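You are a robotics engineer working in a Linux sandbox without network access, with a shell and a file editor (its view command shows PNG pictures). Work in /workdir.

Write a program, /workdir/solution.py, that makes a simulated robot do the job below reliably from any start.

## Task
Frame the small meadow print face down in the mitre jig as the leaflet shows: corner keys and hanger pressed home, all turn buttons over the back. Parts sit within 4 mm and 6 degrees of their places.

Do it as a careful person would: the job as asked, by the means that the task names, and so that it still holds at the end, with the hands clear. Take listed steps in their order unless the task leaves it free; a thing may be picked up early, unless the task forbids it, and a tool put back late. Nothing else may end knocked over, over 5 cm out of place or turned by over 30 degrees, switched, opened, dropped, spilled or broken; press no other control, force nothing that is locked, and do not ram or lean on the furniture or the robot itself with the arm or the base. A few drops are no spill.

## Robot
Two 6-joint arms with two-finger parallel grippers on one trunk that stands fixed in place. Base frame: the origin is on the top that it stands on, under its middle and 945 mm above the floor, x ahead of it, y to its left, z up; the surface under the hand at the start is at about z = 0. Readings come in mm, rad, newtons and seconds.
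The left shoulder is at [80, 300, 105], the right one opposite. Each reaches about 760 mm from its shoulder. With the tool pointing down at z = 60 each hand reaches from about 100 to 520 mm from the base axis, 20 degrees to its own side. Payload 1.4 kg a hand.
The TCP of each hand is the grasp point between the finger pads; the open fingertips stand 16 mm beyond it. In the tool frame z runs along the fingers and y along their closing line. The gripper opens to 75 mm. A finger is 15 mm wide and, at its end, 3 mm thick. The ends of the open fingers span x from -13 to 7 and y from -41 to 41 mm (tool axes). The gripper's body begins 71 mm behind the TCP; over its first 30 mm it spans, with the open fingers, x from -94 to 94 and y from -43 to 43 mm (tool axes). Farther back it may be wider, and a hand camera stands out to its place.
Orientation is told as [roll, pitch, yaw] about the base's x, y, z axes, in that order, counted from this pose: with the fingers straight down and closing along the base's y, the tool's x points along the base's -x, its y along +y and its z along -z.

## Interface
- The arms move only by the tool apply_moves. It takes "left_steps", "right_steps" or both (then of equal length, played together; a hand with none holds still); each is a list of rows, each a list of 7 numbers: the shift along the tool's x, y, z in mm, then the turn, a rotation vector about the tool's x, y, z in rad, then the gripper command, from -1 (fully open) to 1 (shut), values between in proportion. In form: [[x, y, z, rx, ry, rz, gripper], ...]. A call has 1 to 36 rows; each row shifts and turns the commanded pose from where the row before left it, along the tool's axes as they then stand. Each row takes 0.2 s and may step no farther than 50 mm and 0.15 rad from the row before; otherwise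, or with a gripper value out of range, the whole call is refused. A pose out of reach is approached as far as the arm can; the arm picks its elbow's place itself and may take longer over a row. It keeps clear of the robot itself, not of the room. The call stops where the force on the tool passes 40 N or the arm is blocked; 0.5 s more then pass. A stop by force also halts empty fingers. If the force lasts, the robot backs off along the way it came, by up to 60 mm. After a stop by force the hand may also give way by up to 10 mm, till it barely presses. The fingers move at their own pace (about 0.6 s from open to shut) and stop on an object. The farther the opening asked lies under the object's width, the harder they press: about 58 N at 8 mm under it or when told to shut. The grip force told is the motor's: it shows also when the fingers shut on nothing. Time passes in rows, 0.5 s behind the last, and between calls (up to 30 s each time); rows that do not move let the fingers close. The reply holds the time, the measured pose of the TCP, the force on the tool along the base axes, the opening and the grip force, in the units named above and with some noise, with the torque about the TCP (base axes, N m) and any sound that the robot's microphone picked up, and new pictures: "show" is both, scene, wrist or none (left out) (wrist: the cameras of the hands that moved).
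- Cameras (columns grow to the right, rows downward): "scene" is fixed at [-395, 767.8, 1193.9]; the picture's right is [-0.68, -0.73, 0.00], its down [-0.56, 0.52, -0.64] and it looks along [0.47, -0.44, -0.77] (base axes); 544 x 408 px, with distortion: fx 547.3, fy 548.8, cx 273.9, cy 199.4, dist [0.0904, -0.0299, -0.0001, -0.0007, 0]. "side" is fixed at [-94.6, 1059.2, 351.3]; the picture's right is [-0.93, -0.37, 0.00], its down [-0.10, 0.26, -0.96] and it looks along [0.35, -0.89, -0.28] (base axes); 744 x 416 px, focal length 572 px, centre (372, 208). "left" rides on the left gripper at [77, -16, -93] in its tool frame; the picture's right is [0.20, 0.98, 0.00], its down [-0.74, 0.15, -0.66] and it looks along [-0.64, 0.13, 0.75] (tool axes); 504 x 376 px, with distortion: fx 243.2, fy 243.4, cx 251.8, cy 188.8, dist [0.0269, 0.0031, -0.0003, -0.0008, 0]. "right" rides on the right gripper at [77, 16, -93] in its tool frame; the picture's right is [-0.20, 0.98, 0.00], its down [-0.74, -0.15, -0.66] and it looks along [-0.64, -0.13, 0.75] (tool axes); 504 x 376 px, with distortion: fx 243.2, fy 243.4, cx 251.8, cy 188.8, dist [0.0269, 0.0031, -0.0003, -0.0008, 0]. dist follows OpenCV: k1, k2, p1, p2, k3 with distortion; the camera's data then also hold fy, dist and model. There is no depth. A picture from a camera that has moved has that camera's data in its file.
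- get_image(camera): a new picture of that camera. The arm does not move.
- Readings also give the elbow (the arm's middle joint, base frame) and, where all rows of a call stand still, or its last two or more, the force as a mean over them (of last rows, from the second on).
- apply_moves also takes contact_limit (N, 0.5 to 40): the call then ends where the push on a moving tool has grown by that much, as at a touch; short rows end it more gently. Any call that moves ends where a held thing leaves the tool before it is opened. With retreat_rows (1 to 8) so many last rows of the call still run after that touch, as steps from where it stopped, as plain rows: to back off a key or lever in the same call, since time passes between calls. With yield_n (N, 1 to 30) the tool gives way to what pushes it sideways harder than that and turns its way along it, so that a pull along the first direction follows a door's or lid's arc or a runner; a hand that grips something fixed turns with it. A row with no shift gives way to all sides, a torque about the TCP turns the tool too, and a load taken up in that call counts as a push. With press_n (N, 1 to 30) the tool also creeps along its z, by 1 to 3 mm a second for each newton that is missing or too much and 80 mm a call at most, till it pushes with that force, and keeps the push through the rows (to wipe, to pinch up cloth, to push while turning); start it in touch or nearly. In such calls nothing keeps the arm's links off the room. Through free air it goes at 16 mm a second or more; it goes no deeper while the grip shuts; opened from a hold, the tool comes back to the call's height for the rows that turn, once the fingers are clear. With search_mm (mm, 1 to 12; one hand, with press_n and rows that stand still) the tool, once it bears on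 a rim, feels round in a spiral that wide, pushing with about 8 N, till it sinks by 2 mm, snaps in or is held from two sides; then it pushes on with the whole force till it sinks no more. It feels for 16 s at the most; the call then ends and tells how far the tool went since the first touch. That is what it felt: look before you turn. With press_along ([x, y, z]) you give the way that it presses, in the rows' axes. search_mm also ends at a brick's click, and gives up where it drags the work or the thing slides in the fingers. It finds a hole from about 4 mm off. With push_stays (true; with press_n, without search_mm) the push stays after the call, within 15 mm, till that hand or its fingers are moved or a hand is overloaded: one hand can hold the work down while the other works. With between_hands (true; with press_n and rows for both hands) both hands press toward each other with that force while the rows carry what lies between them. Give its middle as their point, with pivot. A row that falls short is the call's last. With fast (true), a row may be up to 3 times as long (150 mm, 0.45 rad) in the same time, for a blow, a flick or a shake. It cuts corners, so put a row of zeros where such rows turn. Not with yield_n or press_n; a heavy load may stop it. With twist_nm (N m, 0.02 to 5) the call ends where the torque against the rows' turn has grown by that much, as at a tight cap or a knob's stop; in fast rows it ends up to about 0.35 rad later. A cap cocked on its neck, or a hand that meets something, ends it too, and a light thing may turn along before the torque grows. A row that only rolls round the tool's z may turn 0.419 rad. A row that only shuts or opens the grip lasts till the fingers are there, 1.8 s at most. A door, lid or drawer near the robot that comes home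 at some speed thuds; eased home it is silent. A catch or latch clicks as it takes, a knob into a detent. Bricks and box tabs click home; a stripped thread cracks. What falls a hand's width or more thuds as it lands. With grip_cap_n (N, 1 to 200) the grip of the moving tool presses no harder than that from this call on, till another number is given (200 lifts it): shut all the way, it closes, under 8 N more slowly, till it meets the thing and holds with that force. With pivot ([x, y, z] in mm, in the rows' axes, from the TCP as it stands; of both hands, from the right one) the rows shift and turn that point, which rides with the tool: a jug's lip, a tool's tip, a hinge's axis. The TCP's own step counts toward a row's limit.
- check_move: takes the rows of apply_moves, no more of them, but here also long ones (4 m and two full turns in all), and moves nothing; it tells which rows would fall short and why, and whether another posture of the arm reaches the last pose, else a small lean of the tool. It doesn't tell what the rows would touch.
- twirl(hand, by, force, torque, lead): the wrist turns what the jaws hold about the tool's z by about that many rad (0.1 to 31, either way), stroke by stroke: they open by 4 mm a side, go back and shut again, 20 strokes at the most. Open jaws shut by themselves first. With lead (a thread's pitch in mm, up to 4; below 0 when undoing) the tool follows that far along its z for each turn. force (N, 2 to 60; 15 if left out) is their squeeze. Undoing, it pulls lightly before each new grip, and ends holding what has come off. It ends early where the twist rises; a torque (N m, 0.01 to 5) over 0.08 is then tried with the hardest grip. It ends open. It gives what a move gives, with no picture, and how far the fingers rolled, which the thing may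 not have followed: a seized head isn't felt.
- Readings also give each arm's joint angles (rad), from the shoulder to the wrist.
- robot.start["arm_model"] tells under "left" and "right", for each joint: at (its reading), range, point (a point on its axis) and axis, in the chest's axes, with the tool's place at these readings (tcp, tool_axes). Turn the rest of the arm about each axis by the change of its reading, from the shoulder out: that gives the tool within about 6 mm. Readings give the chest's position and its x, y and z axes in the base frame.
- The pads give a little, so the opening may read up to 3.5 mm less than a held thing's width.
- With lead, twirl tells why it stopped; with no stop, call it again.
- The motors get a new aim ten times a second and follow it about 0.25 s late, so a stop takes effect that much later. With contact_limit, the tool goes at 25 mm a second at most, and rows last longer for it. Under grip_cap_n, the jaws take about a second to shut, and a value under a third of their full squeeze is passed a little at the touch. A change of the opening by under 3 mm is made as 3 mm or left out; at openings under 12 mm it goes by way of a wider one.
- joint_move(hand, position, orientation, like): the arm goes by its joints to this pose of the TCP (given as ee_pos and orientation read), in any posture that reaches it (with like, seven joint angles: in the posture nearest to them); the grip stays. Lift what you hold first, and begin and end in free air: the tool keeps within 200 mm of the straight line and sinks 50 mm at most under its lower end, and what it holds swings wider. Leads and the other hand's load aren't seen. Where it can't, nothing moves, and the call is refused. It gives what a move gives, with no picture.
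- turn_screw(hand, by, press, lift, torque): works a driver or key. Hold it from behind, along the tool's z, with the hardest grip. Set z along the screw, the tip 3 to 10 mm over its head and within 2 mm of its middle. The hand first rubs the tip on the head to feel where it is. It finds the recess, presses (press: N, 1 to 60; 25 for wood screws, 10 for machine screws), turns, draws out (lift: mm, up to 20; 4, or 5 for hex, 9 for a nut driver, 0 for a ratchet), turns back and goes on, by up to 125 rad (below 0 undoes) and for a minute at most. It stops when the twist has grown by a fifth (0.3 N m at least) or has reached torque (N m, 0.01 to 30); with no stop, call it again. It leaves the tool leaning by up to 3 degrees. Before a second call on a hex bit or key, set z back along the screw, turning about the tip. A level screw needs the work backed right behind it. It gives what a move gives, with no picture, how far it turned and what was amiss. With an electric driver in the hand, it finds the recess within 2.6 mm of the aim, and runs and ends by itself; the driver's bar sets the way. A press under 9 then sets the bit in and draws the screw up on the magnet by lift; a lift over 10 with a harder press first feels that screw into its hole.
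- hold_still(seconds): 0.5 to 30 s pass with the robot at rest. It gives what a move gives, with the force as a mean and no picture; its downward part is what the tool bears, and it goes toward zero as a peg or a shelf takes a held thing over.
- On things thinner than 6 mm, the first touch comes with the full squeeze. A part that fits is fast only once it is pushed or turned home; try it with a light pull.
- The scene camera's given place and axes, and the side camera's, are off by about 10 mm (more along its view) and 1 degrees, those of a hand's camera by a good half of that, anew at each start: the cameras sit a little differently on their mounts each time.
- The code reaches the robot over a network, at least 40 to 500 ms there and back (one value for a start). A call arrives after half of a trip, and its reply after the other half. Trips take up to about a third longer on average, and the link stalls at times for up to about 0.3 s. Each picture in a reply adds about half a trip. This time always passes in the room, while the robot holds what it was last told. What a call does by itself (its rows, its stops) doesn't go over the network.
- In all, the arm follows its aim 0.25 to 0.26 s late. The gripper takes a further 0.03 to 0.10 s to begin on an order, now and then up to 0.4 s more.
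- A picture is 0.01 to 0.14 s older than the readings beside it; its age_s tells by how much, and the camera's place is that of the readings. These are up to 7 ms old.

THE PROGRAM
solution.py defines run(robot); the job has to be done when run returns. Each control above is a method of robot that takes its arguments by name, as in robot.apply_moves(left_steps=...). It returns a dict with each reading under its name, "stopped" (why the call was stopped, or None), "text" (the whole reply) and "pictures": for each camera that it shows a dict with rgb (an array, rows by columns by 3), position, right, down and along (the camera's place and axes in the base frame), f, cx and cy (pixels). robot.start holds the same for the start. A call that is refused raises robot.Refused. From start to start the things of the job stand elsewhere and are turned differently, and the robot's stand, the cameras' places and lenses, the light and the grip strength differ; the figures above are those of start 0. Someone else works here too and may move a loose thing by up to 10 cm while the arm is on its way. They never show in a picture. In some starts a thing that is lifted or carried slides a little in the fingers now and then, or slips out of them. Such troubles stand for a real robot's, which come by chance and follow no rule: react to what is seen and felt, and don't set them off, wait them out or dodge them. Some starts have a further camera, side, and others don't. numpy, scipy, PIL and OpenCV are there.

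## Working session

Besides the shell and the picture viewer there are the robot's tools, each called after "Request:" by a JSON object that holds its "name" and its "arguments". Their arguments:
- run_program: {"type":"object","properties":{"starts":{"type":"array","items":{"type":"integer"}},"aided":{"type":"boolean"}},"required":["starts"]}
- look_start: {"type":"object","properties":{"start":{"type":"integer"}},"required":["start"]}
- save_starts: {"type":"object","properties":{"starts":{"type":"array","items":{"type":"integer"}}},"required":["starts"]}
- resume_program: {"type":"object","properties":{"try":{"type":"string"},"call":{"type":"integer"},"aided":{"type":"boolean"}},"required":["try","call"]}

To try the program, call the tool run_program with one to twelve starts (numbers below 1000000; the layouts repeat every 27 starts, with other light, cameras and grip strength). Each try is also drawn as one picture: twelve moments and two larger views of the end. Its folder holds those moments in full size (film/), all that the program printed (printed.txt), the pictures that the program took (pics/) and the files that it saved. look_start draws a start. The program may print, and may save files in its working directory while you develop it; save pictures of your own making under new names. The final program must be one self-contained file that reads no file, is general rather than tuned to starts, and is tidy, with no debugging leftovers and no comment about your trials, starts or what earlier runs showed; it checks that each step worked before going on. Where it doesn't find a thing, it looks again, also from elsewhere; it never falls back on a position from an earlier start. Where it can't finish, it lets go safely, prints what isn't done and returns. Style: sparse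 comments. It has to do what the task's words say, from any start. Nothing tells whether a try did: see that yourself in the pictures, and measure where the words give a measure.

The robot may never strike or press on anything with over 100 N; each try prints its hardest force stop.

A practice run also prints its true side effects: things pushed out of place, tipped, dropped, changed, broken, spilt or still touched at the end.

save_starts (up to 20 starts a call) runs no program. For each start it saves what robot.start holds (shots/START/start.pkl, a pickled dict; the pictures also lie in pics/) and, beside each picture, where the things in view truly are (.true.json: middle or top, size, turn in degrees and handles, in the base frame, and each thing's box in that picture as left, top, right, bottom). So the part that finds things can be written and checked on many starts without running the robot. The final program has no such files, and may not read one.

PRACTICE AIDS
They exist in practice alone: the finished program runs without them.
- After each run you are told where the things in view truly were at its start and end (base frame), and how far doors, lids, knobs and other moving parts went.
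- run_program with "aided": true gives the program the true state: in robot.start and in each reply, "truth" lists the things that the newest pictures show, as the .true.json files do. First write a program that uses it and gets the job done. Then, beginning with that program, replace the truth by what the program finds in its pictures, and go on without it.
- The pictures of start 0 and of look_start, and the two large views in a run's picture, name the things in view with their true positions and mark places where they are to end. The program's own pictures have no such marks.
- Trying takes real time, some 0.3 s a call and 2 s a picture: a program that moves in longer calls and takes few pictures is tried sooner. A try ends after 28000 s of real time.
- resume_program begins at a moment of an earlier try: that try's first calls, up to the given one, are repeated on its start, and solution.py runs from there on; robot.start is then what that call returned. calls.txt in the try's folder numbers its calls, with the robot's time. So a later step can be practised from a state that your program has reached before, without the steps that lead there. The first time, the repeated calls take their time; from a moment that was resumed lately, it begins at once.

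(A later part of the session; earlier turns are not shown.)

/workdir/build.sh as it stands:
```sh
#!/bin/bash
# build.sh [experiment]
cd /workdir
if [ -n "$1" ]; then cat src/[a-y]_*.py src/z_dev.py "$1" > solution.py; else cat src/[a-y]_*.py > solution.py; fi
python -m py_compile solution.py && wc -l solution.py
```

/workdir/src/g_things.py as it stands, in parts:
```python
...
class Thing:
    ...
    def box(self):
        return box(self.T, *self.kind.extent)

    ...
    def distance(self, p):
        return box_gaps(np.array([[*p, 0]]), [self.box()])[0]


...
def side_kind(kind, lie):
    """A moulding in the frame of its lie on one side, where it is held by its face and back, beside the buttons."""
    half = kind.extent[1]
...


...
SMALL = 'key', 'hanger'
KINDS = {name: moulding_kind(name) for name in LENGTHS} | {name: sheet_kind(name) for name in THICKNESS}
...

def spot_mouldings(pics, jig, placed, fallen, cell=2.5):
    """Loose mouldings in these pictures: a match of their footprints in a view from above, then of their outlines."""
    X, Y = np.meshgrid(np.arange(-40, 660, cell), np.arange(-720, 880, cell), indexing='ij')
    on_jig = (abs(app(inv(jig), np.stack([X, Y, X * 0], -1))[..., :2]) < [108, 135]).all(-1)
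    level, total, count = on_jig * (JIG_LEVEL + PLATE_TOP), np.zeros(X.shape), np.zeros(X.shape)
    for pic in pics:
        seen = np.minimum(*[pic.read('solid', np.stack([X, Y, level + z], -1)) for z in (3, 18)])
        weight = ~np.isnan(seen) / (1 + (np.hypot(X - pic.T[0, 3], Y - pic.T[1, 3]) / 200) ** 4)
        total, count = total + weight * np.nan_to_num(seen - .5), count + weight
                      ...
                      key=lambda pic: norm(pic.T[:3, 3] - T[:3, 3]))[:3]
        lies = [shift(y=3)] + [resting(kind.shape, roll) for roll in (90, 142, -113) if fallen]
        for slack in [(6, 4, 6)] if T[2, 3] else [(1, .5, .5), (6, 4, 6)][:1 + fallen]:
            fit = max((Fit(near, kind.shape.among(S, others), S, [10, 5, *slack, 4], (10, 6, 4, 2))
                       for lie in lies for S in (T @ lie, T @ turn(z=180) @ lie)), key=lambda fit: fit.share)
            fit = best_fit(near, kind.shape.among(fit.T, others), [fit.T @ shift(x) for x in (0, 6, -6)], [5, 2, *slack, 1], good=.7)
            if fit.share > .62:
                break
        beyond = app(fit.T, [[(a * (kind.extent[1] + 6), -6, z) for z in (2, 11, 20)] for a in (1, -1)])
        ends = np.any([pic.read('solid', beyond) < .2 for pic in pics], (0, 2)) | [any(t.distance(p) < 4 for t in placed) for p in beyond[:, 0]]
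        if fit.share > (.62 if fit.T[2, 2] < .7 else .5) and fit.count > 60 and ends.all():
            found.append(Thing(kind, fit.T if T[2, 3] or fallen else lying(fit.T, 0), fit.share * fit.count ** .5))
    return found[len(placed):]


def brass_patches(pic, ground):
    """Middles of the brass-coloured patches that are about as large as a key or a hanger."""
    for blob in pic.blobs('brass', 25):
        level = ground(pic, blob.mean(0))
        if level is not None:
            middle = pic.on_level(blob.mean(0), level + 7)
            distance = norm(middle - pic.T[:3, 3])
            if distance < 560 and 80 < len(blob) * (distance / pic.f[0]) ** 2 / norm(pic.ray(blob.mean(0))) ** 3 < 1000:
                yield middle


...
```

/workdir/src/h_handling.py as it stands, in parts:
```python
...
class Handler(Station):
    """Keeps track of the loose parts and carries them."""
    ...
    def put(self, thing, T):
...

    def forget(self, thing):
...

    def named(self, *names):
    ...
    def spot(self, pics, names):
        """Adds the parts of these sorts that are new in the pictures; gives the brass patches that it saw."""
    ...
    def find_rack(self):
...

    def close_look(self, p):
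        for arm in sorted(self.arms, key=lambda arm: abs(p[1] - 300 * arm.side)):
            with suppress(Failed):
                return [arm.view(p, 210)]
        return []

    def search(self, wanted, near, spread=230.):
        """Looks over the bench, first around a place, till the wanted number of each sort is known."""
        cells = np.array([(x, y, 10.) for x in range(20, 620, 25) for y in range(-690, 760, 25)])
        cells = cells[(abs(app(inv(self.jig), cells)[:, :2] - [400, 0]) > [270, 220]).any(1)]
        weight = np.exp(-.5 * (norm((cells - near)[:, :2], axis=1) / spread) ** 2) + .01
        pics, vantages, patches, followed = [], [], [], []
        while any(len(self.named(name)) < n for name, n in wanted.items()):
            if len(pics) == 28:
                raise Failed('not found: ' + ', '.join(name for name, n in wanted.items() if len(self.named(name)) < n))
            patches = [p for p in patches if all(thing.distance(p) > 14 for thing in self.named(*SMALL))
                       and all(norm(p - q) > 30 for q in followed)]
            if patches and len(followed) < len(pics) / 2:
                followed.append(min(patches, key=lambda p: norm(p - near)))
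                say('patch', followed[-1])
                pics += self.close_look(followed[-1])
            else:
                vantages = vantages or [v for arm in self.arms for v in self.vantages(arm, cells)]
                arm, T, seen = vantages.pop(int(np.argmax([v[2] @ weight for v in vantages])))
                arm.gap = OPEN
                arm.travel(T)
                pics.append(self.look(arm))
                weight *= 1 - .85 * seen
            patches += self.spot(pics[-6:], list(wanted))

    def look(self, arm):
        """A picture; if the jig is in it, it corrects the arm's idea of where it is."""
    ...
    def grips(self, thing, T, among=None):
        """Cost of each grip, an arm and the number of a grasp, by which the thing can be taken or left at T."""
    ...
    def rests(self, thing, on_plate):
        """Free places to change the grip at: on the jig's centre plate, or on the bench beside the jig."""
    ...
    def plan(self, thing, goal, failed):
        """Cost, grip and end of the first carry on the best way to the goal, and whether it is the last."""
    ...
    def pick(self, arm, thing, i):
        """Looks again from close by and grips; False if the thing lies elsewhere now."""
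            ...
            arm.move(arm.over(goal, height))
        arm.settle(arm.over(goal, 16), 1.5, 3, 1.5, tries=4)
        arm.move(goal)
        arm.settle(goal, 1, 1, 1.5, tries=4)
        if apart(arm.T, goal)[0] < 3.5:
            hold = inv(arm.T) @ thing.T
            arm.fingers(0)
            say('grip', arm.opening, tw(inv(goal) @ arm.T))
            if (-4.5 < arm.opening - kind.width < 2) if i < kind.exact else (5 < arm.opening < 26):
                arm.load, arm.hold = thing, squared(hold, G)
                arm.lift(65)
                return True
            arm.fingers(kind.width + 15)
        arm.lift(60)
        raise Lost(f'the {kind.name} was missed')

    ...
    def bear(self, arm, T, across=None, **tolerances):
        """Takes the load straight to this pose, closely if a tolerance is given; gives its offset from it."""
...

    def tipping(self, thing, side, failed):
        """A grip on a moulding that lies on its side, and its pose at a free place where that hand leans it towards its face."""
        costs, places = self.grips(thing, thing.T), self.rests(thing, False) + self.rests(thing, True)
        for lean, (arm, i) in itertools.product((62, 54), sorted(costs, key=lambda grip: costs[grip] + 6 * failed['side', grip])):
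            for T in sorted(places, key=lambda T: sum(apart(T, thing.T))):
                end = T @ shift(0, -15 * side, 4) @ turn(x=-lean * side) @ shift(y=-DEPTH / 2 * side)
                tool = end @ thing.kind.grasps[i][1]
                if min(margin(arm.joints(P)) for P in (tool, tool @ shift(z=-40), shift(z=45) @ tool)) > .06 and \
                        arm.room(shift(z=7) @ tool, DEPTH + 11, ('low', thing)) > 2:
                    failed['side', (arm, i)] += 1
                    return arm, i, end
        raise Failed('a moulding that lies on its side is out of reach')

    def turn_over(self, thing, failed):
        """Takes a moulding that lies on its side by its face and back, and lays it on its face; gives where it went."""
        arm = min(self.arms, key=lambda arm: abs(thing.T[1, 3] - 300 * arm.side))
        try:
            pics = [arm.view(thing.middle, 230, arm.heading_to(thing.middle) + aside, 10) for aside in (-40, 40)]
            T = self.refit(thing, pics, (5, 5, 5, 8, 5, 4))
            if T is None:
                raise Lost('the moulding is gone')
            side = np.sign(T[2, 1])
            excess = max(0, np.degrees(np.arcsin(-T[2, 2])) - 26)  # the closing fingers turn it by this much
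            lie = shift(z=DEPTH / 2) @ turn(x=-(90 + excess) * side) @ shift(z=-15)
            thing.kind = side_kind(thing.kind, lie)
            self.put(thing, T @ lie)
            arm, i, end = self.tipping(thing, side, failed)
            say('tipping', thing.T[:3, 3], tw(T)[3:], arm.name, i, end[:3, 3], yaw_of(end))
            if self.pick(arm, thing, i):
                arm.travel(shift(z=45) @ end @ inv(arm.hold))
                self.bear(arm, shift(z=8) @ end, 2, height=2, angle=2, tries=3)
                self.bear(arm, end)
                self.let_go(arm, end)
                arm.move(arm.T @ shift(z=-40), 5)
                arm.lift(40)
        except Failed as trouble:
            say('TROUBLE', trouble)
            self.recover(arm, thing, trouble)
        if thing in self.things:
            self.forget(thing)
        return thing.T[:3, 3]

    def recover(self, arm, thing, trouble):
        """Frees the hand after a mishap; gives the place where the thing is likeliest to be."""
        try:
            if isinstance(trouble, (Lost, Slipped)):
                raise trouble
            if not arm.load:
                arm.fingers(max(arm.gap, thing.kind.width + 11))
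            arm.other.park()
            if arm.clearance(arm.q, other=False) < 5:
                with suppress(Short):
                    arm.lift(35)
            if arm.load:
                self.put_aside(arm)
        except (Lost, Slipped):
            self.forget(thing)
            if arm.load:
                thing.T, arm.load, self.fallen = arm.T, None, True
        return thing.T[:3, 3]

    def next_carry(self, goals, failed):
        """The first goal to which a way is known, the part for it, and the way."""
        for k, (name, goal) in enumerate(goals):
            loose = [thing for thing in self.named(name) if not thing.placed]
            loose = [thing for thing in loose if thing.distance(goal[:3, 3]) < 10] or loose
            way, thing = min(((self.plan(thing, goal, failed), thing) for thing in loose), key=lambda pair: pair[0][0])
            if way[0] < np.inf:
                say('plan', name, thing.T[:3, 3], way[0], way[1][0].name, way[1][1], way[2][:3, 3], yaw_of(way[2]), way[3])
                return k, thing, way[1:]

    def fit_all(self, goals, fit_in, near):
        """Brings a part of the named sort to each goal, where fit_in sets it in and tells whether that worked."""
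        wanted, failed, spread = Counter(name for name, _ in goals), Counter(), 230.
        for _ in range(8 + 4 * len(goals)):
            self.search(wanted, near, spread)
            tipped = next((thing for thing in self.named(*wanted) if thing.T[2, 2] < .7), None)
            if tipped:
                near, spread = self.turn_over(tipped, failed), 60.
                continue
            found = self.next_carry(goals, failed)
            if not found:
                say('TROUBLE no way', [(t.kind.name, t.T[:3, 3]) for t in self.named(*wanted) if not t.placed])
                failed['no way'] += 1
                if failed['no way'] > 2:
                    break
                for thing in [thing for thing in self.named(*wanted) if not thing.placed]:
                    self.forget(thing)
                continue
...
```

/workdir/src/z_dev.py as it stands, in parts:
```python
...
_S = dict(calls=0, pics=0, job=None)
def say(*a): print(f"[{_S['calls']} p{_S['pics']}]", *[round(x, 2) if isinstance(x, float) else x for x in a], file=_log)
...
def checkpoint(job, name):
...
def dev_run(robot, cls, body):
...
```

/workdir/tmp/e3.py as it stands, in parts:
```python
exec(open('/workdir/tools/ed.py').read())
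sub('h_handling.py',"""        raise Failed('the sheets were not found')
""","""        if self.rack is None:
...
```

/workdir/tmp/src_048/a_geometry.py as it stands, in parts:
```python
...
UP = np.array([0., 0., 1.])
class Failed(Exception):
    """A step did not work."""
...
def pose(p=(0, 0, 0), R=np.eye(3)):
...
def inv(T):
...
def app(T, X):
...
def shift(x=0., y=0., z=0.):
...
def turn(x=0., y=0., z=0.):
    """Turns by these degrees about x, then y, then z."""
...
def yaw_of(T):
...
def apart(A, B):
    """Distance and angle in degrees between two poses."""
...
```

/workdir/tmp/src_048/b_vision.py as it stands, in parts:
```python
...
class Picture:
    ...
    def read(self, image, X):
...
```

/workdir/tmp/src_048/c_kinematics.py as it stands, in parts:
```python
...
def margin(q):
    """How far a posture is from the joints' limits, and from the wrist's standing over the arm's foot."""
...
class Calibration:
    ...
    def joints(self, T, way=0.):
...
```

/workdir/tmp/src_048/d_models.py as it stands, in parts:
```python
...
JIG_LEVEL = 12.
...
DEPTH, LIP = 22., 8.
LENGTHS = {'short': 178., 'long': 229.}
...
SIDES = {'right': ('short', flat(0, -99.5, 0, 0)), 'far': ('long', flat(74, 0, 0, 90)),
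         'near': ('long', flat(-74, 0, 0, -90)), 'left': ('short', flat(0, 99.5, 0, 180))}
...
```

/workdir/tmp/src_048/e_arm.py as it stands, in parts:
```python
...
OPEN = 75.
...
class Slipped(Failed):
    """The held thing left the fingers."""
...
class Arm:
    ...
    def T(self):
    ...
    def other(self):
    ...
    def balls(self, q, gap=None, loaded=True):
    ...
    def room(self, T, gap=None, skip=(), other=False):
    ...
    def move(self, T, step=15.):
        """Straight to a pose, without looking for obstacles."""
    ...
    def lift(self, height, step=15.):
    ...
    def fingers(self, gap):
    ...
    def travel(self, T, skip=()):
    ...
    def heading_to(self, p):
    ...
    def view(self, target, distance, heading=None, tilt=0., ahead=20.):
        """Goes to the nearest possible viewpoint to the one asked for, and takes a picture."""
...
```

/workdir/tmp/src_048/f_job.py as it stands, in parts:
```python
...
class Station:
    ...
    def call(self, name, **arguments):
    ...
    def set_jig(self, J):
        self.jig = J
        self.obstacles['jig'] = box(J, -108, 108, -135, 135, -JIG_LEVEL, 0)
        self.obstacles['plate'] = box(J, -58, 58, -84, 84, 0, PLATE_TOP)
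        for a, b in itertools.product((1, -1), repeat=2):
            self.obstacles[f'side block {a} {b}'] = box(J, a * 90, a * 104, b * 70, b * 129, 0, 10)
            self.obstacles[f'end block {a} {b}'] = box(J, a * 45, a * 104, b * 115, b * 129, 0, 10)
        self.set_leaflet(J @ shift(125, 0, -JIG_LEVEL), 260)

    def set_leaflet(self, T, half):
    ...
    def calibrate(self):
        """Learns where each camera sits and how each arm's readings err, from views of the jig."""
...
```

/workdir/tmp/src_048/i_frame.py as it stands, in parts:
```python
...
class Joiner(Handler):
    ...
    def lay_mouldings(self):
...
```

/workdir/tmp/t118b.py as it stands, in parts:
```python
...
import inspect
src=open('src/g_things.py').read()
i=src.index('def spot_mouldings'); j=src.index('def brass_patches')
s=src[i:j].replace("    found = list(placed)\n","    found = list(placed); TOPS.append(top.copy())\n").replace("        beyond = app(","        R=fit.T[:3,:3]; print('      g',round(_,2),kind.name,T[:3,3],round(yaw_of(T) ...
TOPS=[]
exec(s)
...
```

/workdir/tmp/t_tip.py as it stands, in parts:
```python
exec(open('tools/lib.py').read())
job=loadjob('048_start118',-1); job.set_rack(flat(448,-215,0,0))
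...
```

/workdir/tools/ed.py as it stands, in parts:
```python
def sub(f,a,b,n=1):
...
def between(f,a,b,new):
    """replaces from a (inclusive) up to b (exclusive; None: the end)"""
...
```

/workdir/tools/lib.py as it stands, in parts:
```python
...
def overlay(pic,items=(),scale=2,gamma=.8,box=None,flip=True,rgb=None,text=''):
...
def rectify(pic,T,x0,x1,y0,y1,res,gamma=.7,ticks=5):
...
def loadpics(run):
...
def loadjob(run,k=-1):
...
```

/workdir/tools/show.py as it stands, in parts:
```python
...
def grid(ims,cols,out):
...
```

View /workdir/tmp/a.png

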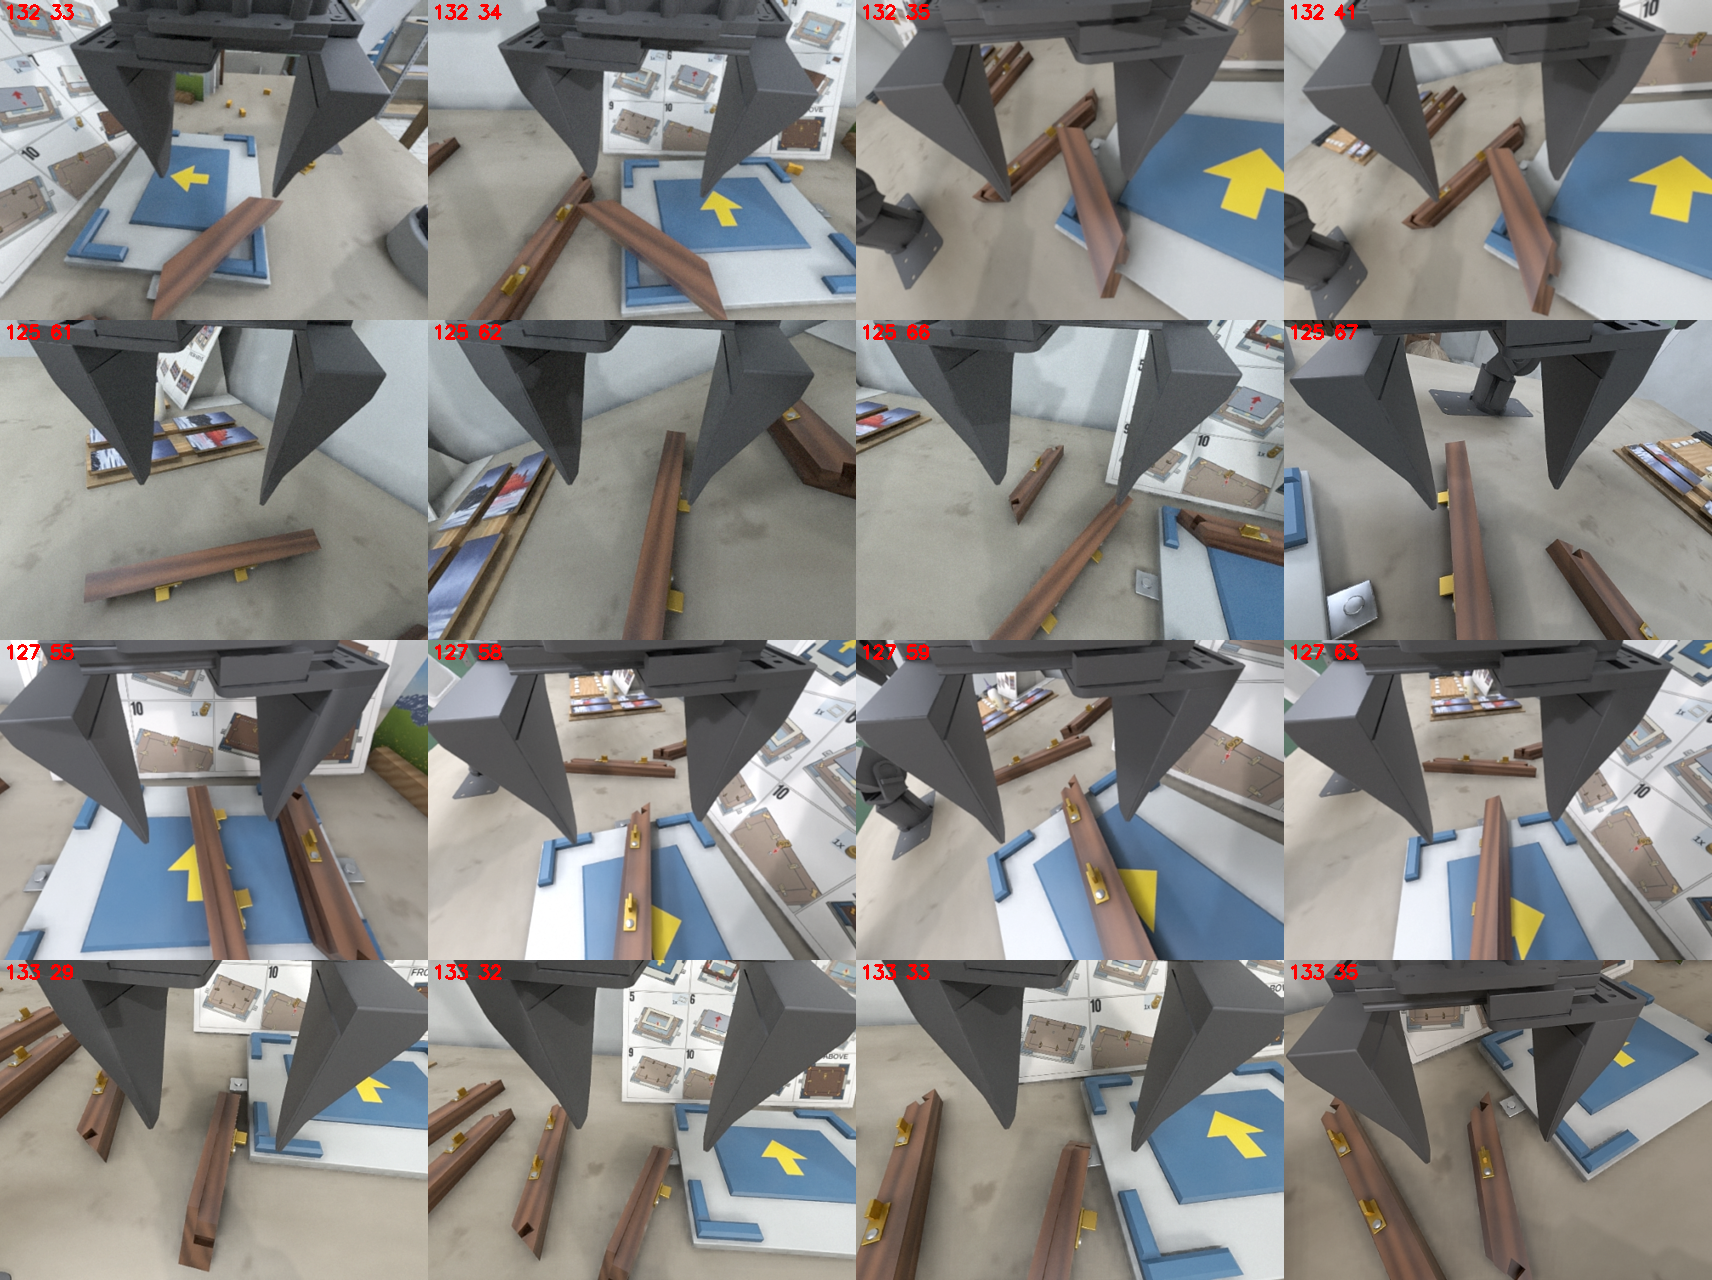

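```bash
cd /workdir && cat > tmp/t127.py <<'E'
exec(open('tools/lib.py').read())
src=open('src/g_things.py').read()
i=src.index('def spot_mouldings'); j=src.index('def brass_patches')
s=src[i:j].replace("        beyond = app(","        R=fit.T[:3,:3]; print('      g',round(_,2),kind.name,T[:3,3],round(yaw_of(T)),'->',round(fit.share,2),fit.count,app(fit.T,(0,0,11)),round(yaw_of(fit.T)),round(np.degrees(np.arctan2(R[2,1],R[2,2]))))\n        beyond = app(")
exec(s)
job=loadjob('049_start127',0); P=loadpics('049_start127')
placed=[Thing(KINDS[n],job.jig@s) for n,s in list(SIDES.values())[:1]]
for idx in ([56],[57,58]):
    pics=[P[i] for i in idx]; print(idx)
    f=spot_mouldings(pics,job.jig,placed,True)
P2=loadpics('049_start133'); j2=loadjob('049_start133',0)
ims=[rectify(P[55],job.jig@shift(z=-10),-50,50,110,190,.2,ticks=10),rectify(P[55],job.jig@shift(z=-10),-50,50,-190,-110,.2,ticks=10),rectify(P2[35],j2.jig@shift(z=-10),-50,50,110,190,.2,ticks=10),overlay(P[56],scale=1)]
grid(ims,2,'tmp/a.png')
E
rm -f tmp/a.png; python tmp/t127.py
```

```text
[56]
      g 0.83 long [300.  -37.5  17.1] 72 -> 0.85 99 [298.86 -37.29  24.5 ] -108 -109
      g 0.64 short [497.5 255.    0. ] 20 -> 0.97 66 [490.66 252.59  11.01] -165 0
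      g 0.49 long [472.5 250.    0. ] 16 -> 0.73 43 [462.61 245.87  10.18] 16 -113
      g 0.47 long [507.5 260.    0. ] 20 -> 0.66 41 [500.15 256.06  10.11] 18 -113
[57, 58]
      g 0.87 long [300.  -37.5  17.1] 72 -> 0.93 478 [295.29 -47.11  28.26] 74 -1
      g 0.78 long [317.5 210.    0. ] 160 -> 0.84 176 [318.31 213.21  10.22] -22 0
      g 0.73 short [340. 200.   0.] 160 -> 0.8 130 [342.06 199.34  14.18] 160 90
      g 0.73 short [355. 195.   0.] 152 -> 0.69 136 [355.22 198.44  10.29] -21 0
      g 0.66 short [480.  252.5   0. ] 12 -> 0.94 81 [492.14 253.06  11.05] -165 0
      g 0.56 short [ 515.  -302.5    0. ] 128 -> 0.27 12 [ 511.57 -300.03    8.3 ] -50 -123
      g 0.52 long [505. 260.   0.] 16 -> 0.8 60 [506.08 258.42   9.55] 16 -113
      g 0.5 long [477.5 252.5   0. ] 16 -> 0.78 59 [504.75 258.19   9.51] 16 -113
      g 0.45 short [ 415.  -352.5    0. ] 0 -> 0.86 55 [ 404.19 -353.13   13.86] -178 -113
      g 0.45 short [407.5 222.5   0. ] 32 -> 0.33 45 [405.83 215.76  13.26] -150 -3
      g 0.44 long [417.5 227.5   0. ] 24 -> 0.31 55 [416.94 230.13  15.53] 20 74
```

View /workdir/tmp/a.png

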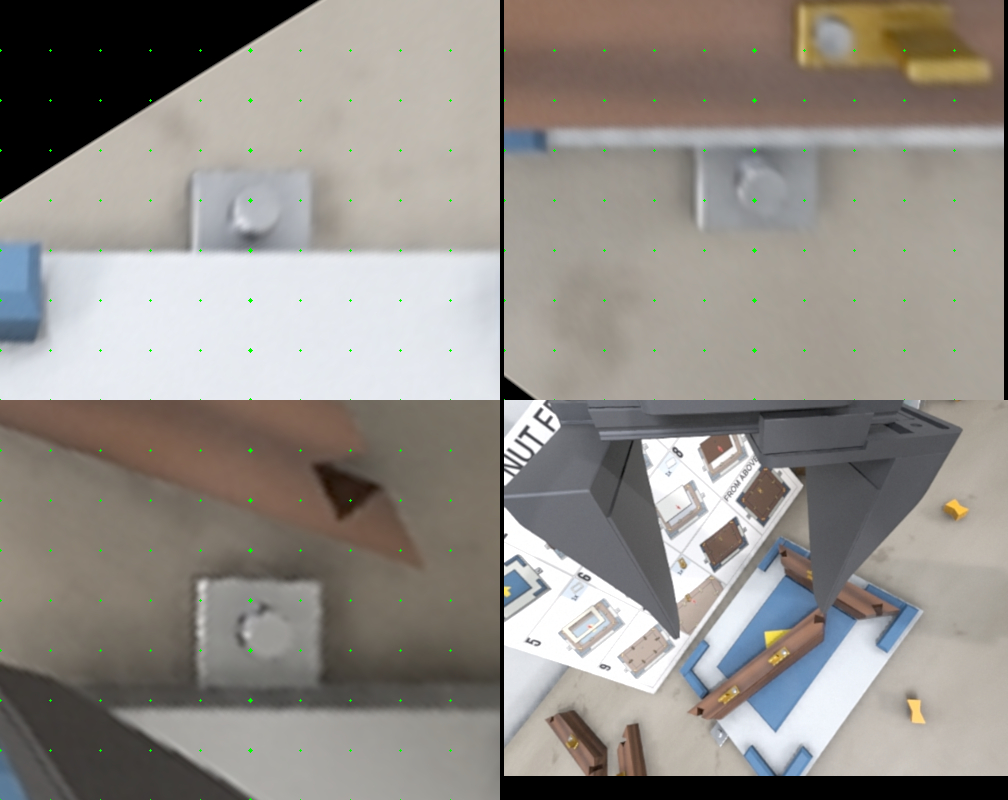

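```bash
cd /workdir && python - <<'E'
exec(open('tools/ed.py').read())
between('h_handling.py','    def tipping(self, thing, side, failed):','    def recover(self, arm','''    def tipping(self, thing, side, failed):
        """A grip on a moulding that lies on its side, its pose where that hand leans it towards its face, and the way out."""
        costs, places = self.grips(thing, thing.T), self.rests(thing, False) + self.rests(thing, True)
        for lean, (arm, i) in itertools.product((64, 56), sorted(costs, key=lambda grip: costs[grip] + 6 * failed['side', grip])):
            for T in sorted(places, key=lambda T: sum(apart(T, thing.T))):
                end = T @ shift(0, -15 * side, 4) @ turn(x=-lean * side) @ shift(y=-DEPTH / 2 * side)
                tool, out = end @ thing.kind.grasps[i][1], pose(34 * side * T[:3, 1] + 2 * UP)
                if min(margin(arm.joints(shift(z=z) @ P)) for P in (tool, out @ tool) for z in (0, 45)) > .06 and \\
                        min(arm.room(shift(z=7) @ P, DEPTH + 13, ('low', thing)) for P in (tool, out @ tool)) > 2:
                    failed['side', (arm, i)] += 1
                    return arm, i, end, out
        raise Failed('a moulding that lies on its side is out of reach')

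    def turn_over(self, thing, failed):
        """Takes a moulding that lies on its side by its face and back, and lays it on its face; gives where it went."""
        side, arm = np.sign(thing.T[2, 1]), self.left
        excess = max(0, np.degrees(np.arcsin(-thing.T[2, 2])) - 26)  # the closing fingers turn it by this much
        lie = shift(z=DEPTH / 2) @ turn(x=-(90 + excess) * side) @ shift(z=-15)
        thing.kind = side_kind(thing.kind, lie)
        self.put(thing, thing.T @ lie)
        try:
            arm, i, end, out = self.tipping(thing, side, failed)
            say('tipping', thing.T[:3, 3], side, excess, arm.name, i, end[:3, 3], yaw_of(end))
            if self.pick(arm, thing, i):
                arm.travel(shift(z=45) @ end @ inv(arm.hold))
                self.bear(arm, shift(z=7) @ end, 2, height=2, angle=2, tries=3)
                self.bear(arm, end, 2, height=1.5, angle=2, tries=2)
                arm.fingers(DEPTH + 13)
                arm.load, thing.T = None, end
                arm.move(out @ arm.T, 4)
                arm.lift(45)
        except Failed as trouble:
            say('TROUBLE', trouble)
            self.recover(arm, thing, trouble)
        if thing in self.things:
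            self.forget(thing)
        return thing.middle

    def tipped(self):
        """A moulding that does not lie on its face, as two close looks confirm; else None."""
        for thing in [thing for thing in self.named(*LENGTHS) if thing.T[2, 2] < .7][:1]:
            self.forget(thing)
            self.spot(self.close_look(thing.middle, (-40, 40)), list(LENGTHS))
            return next((other for other in self.named(*LENGTHS) if other.T[2, 2] < .7 and other.distance(thing.middle) < 30), None)

''')
between('h_handling.py','    def close_look(self, p):','    def search(self','''    def close_look(self, p, headings=(0,)):
        for arm in sorted(self.arms, key=lambda arm: abs(p[1] - 300 * arm.side)):
            with suppress(Failed):
                return [arm.view(p, 210, arm.heading_to(p) + heading) for heading in headings]
        return []

''')
between('h_handling.py','    def next_carry(self, goals, failed):','            if way[0] < np.inf:','''    def next_carry(self, goals, failed):
        """The first goal to which a way is known, the part for it, and the way; parts that lie on the jig go first."""
        for on_jig, (k, (name, goal)) in itertools.product((True, False), enumerate(goals)):
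            loose = [t for t in self.named(name) if not t.placed and any(map(self.level_at, app(t.T, t.kind.balls[:, :3]))) == on_jig]
            if not loose:
                continue
            loose = [thing for thing in loose if thing.distance(goal[:3, 3]) < 10] or loose
            way, thing = min(((self.plan(thing, goal, failed), thing) for thing in loose), key=lambda pair: pair[0][0])
''')
between('h_handling.py','''            tipped = next((thing for thing in self.named(*wanted)''','''            found = self.next_carry''','''            tipped = next((thing for thing in self.named(*wanted) if thing.T[2, 2] < .7), None)
            if tipped:
                near, spread = self.turn_over(tipped, failed), 60.
                continue
''')
sub('h_handling.py','(5 < arm.opening < 26)','(5 < arm.opening < kind.width + 9)')
sub('f_job.py','''        self.set_leaflet(J @ shift(125''','''            self.obstacles[f'lug {b}'] = box(J, -12, 12, b * 135, b * 156, -JIG_LEVEL, -4)
        self.set_leaflet(J @ shift(125''')
# one routine: second look, then the turn
between('h_handling.py','    def tipped(self):','    def recover(self, arm','')
sub('h_handling.py','''        side, arm = np.sign(thing.T[2, 1]), self.left
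''','''        middle = thing.middle
        self.forget(thing)
        self.spot(self.close_look(middle, (-40, 40)), list(LENGTHS))
        thing = next((thing for thing in self.named(*LENGTHS) if thing.T[2, 2] < .7 and thing.distance(middle) < 30), None)
        if thing is None:
            return middle
        side, arm = np.sign(thing.T[2, 1]), self.left
''')
sub('h_handling.py','"""Takes a moulding that lies on its side by its face and back, and lays it on its face; gives where it went."""','"""Lays a moulding on its face if two close looks confirm that it lies on its side; gives where it is then."""')
E
python tmp/t_plan.py 0 5 13 21 2>&1 | tail -12 | cut -c1-200
```

```text
0 115.0 [2, 2, 4, 1] l(11 s)LLLL LRlLrL 10 11 16 18 19 R
5 -85.0 [2, 2, 4, 1] R(6 s)lRLL RRRrR 11 10 20 19 18 rR
13 -85.0 [2, 2, 4, 1] l(9 s)RRLlR RRrRrR 12 11 20 20 18 rR
21 -85.0 [2, 2, 3, 1] l(10 s)RRlRlR RRR 10 8 18 16 14 rR
```

```bash
cd /workdir && cat > dev/x50.py <<'E'
_pick = Handler.pick
_drops = Counter()
def _dropping(self, arm, thing, i):
    ok = _pick(self, arm, thing, i)
    n = sum(t.placed for t in self.things)
    if ok and thing.kind.exact and thing.kind.name in LENGTHS and _drops[n] < 1 and n % 2 == _S['par']:
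        _drops[n] += 1
        a = _S['rng'].choice([-50, -45, 45, 50])
        with suppress(Failed): arm.move(arm.T @ turn(x=a))
        say('DROP', thing.kind.name, a, arm.T[:3, 3]); arm.fingers(60)
        raise Slipped('dropped')
    return ok
Handler.pick = _dropping
def small(job):
    job.find_rack(); job.search({'key': 4, 'hanger': 1}, job.jig[:3, 3] + [-40, -300, 0])
    for thing in job.named(*SMALL):
        try:
            costs = job.grips(thing, thing.T); arm, i = min(costs, key=costs.get)
            if not job.pick(arm, thing, i): continue
            a = _S['rng'].choice([0, 0, 10, -10]); arm.move(arm.T @ turn(y=a))
            arm.fingers(50); arm.load = None; job.call('hold_still', seconds=1)
            say('DROP', thing.kind.name, i, a, arm.T[:3, 3])
            arm.gap = OPEN; job.look(arm); job.close_look(thing.T[:3, 3], (-40, 40))
        except Failed as e: say('TROUBLE', e)
def body(job):
    _S['most'] = 130; _S['rng'] = np.random.default_rng(int(abs(job.reply['left_ee_pos'][0]) * 10)); _S['par'] = _S['rng'].integers(2)
    job.calibrate(); checkpoint(job, 'cal')
    try: job.lay_mouldings(); print('laid')
    finally: checkpoint(job, 'laid')
    small(job)
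def run(robot): dev_run(robot, Framer, body)
E
./build.sh dev/x50.py
```

```text
2332 solution.py
```

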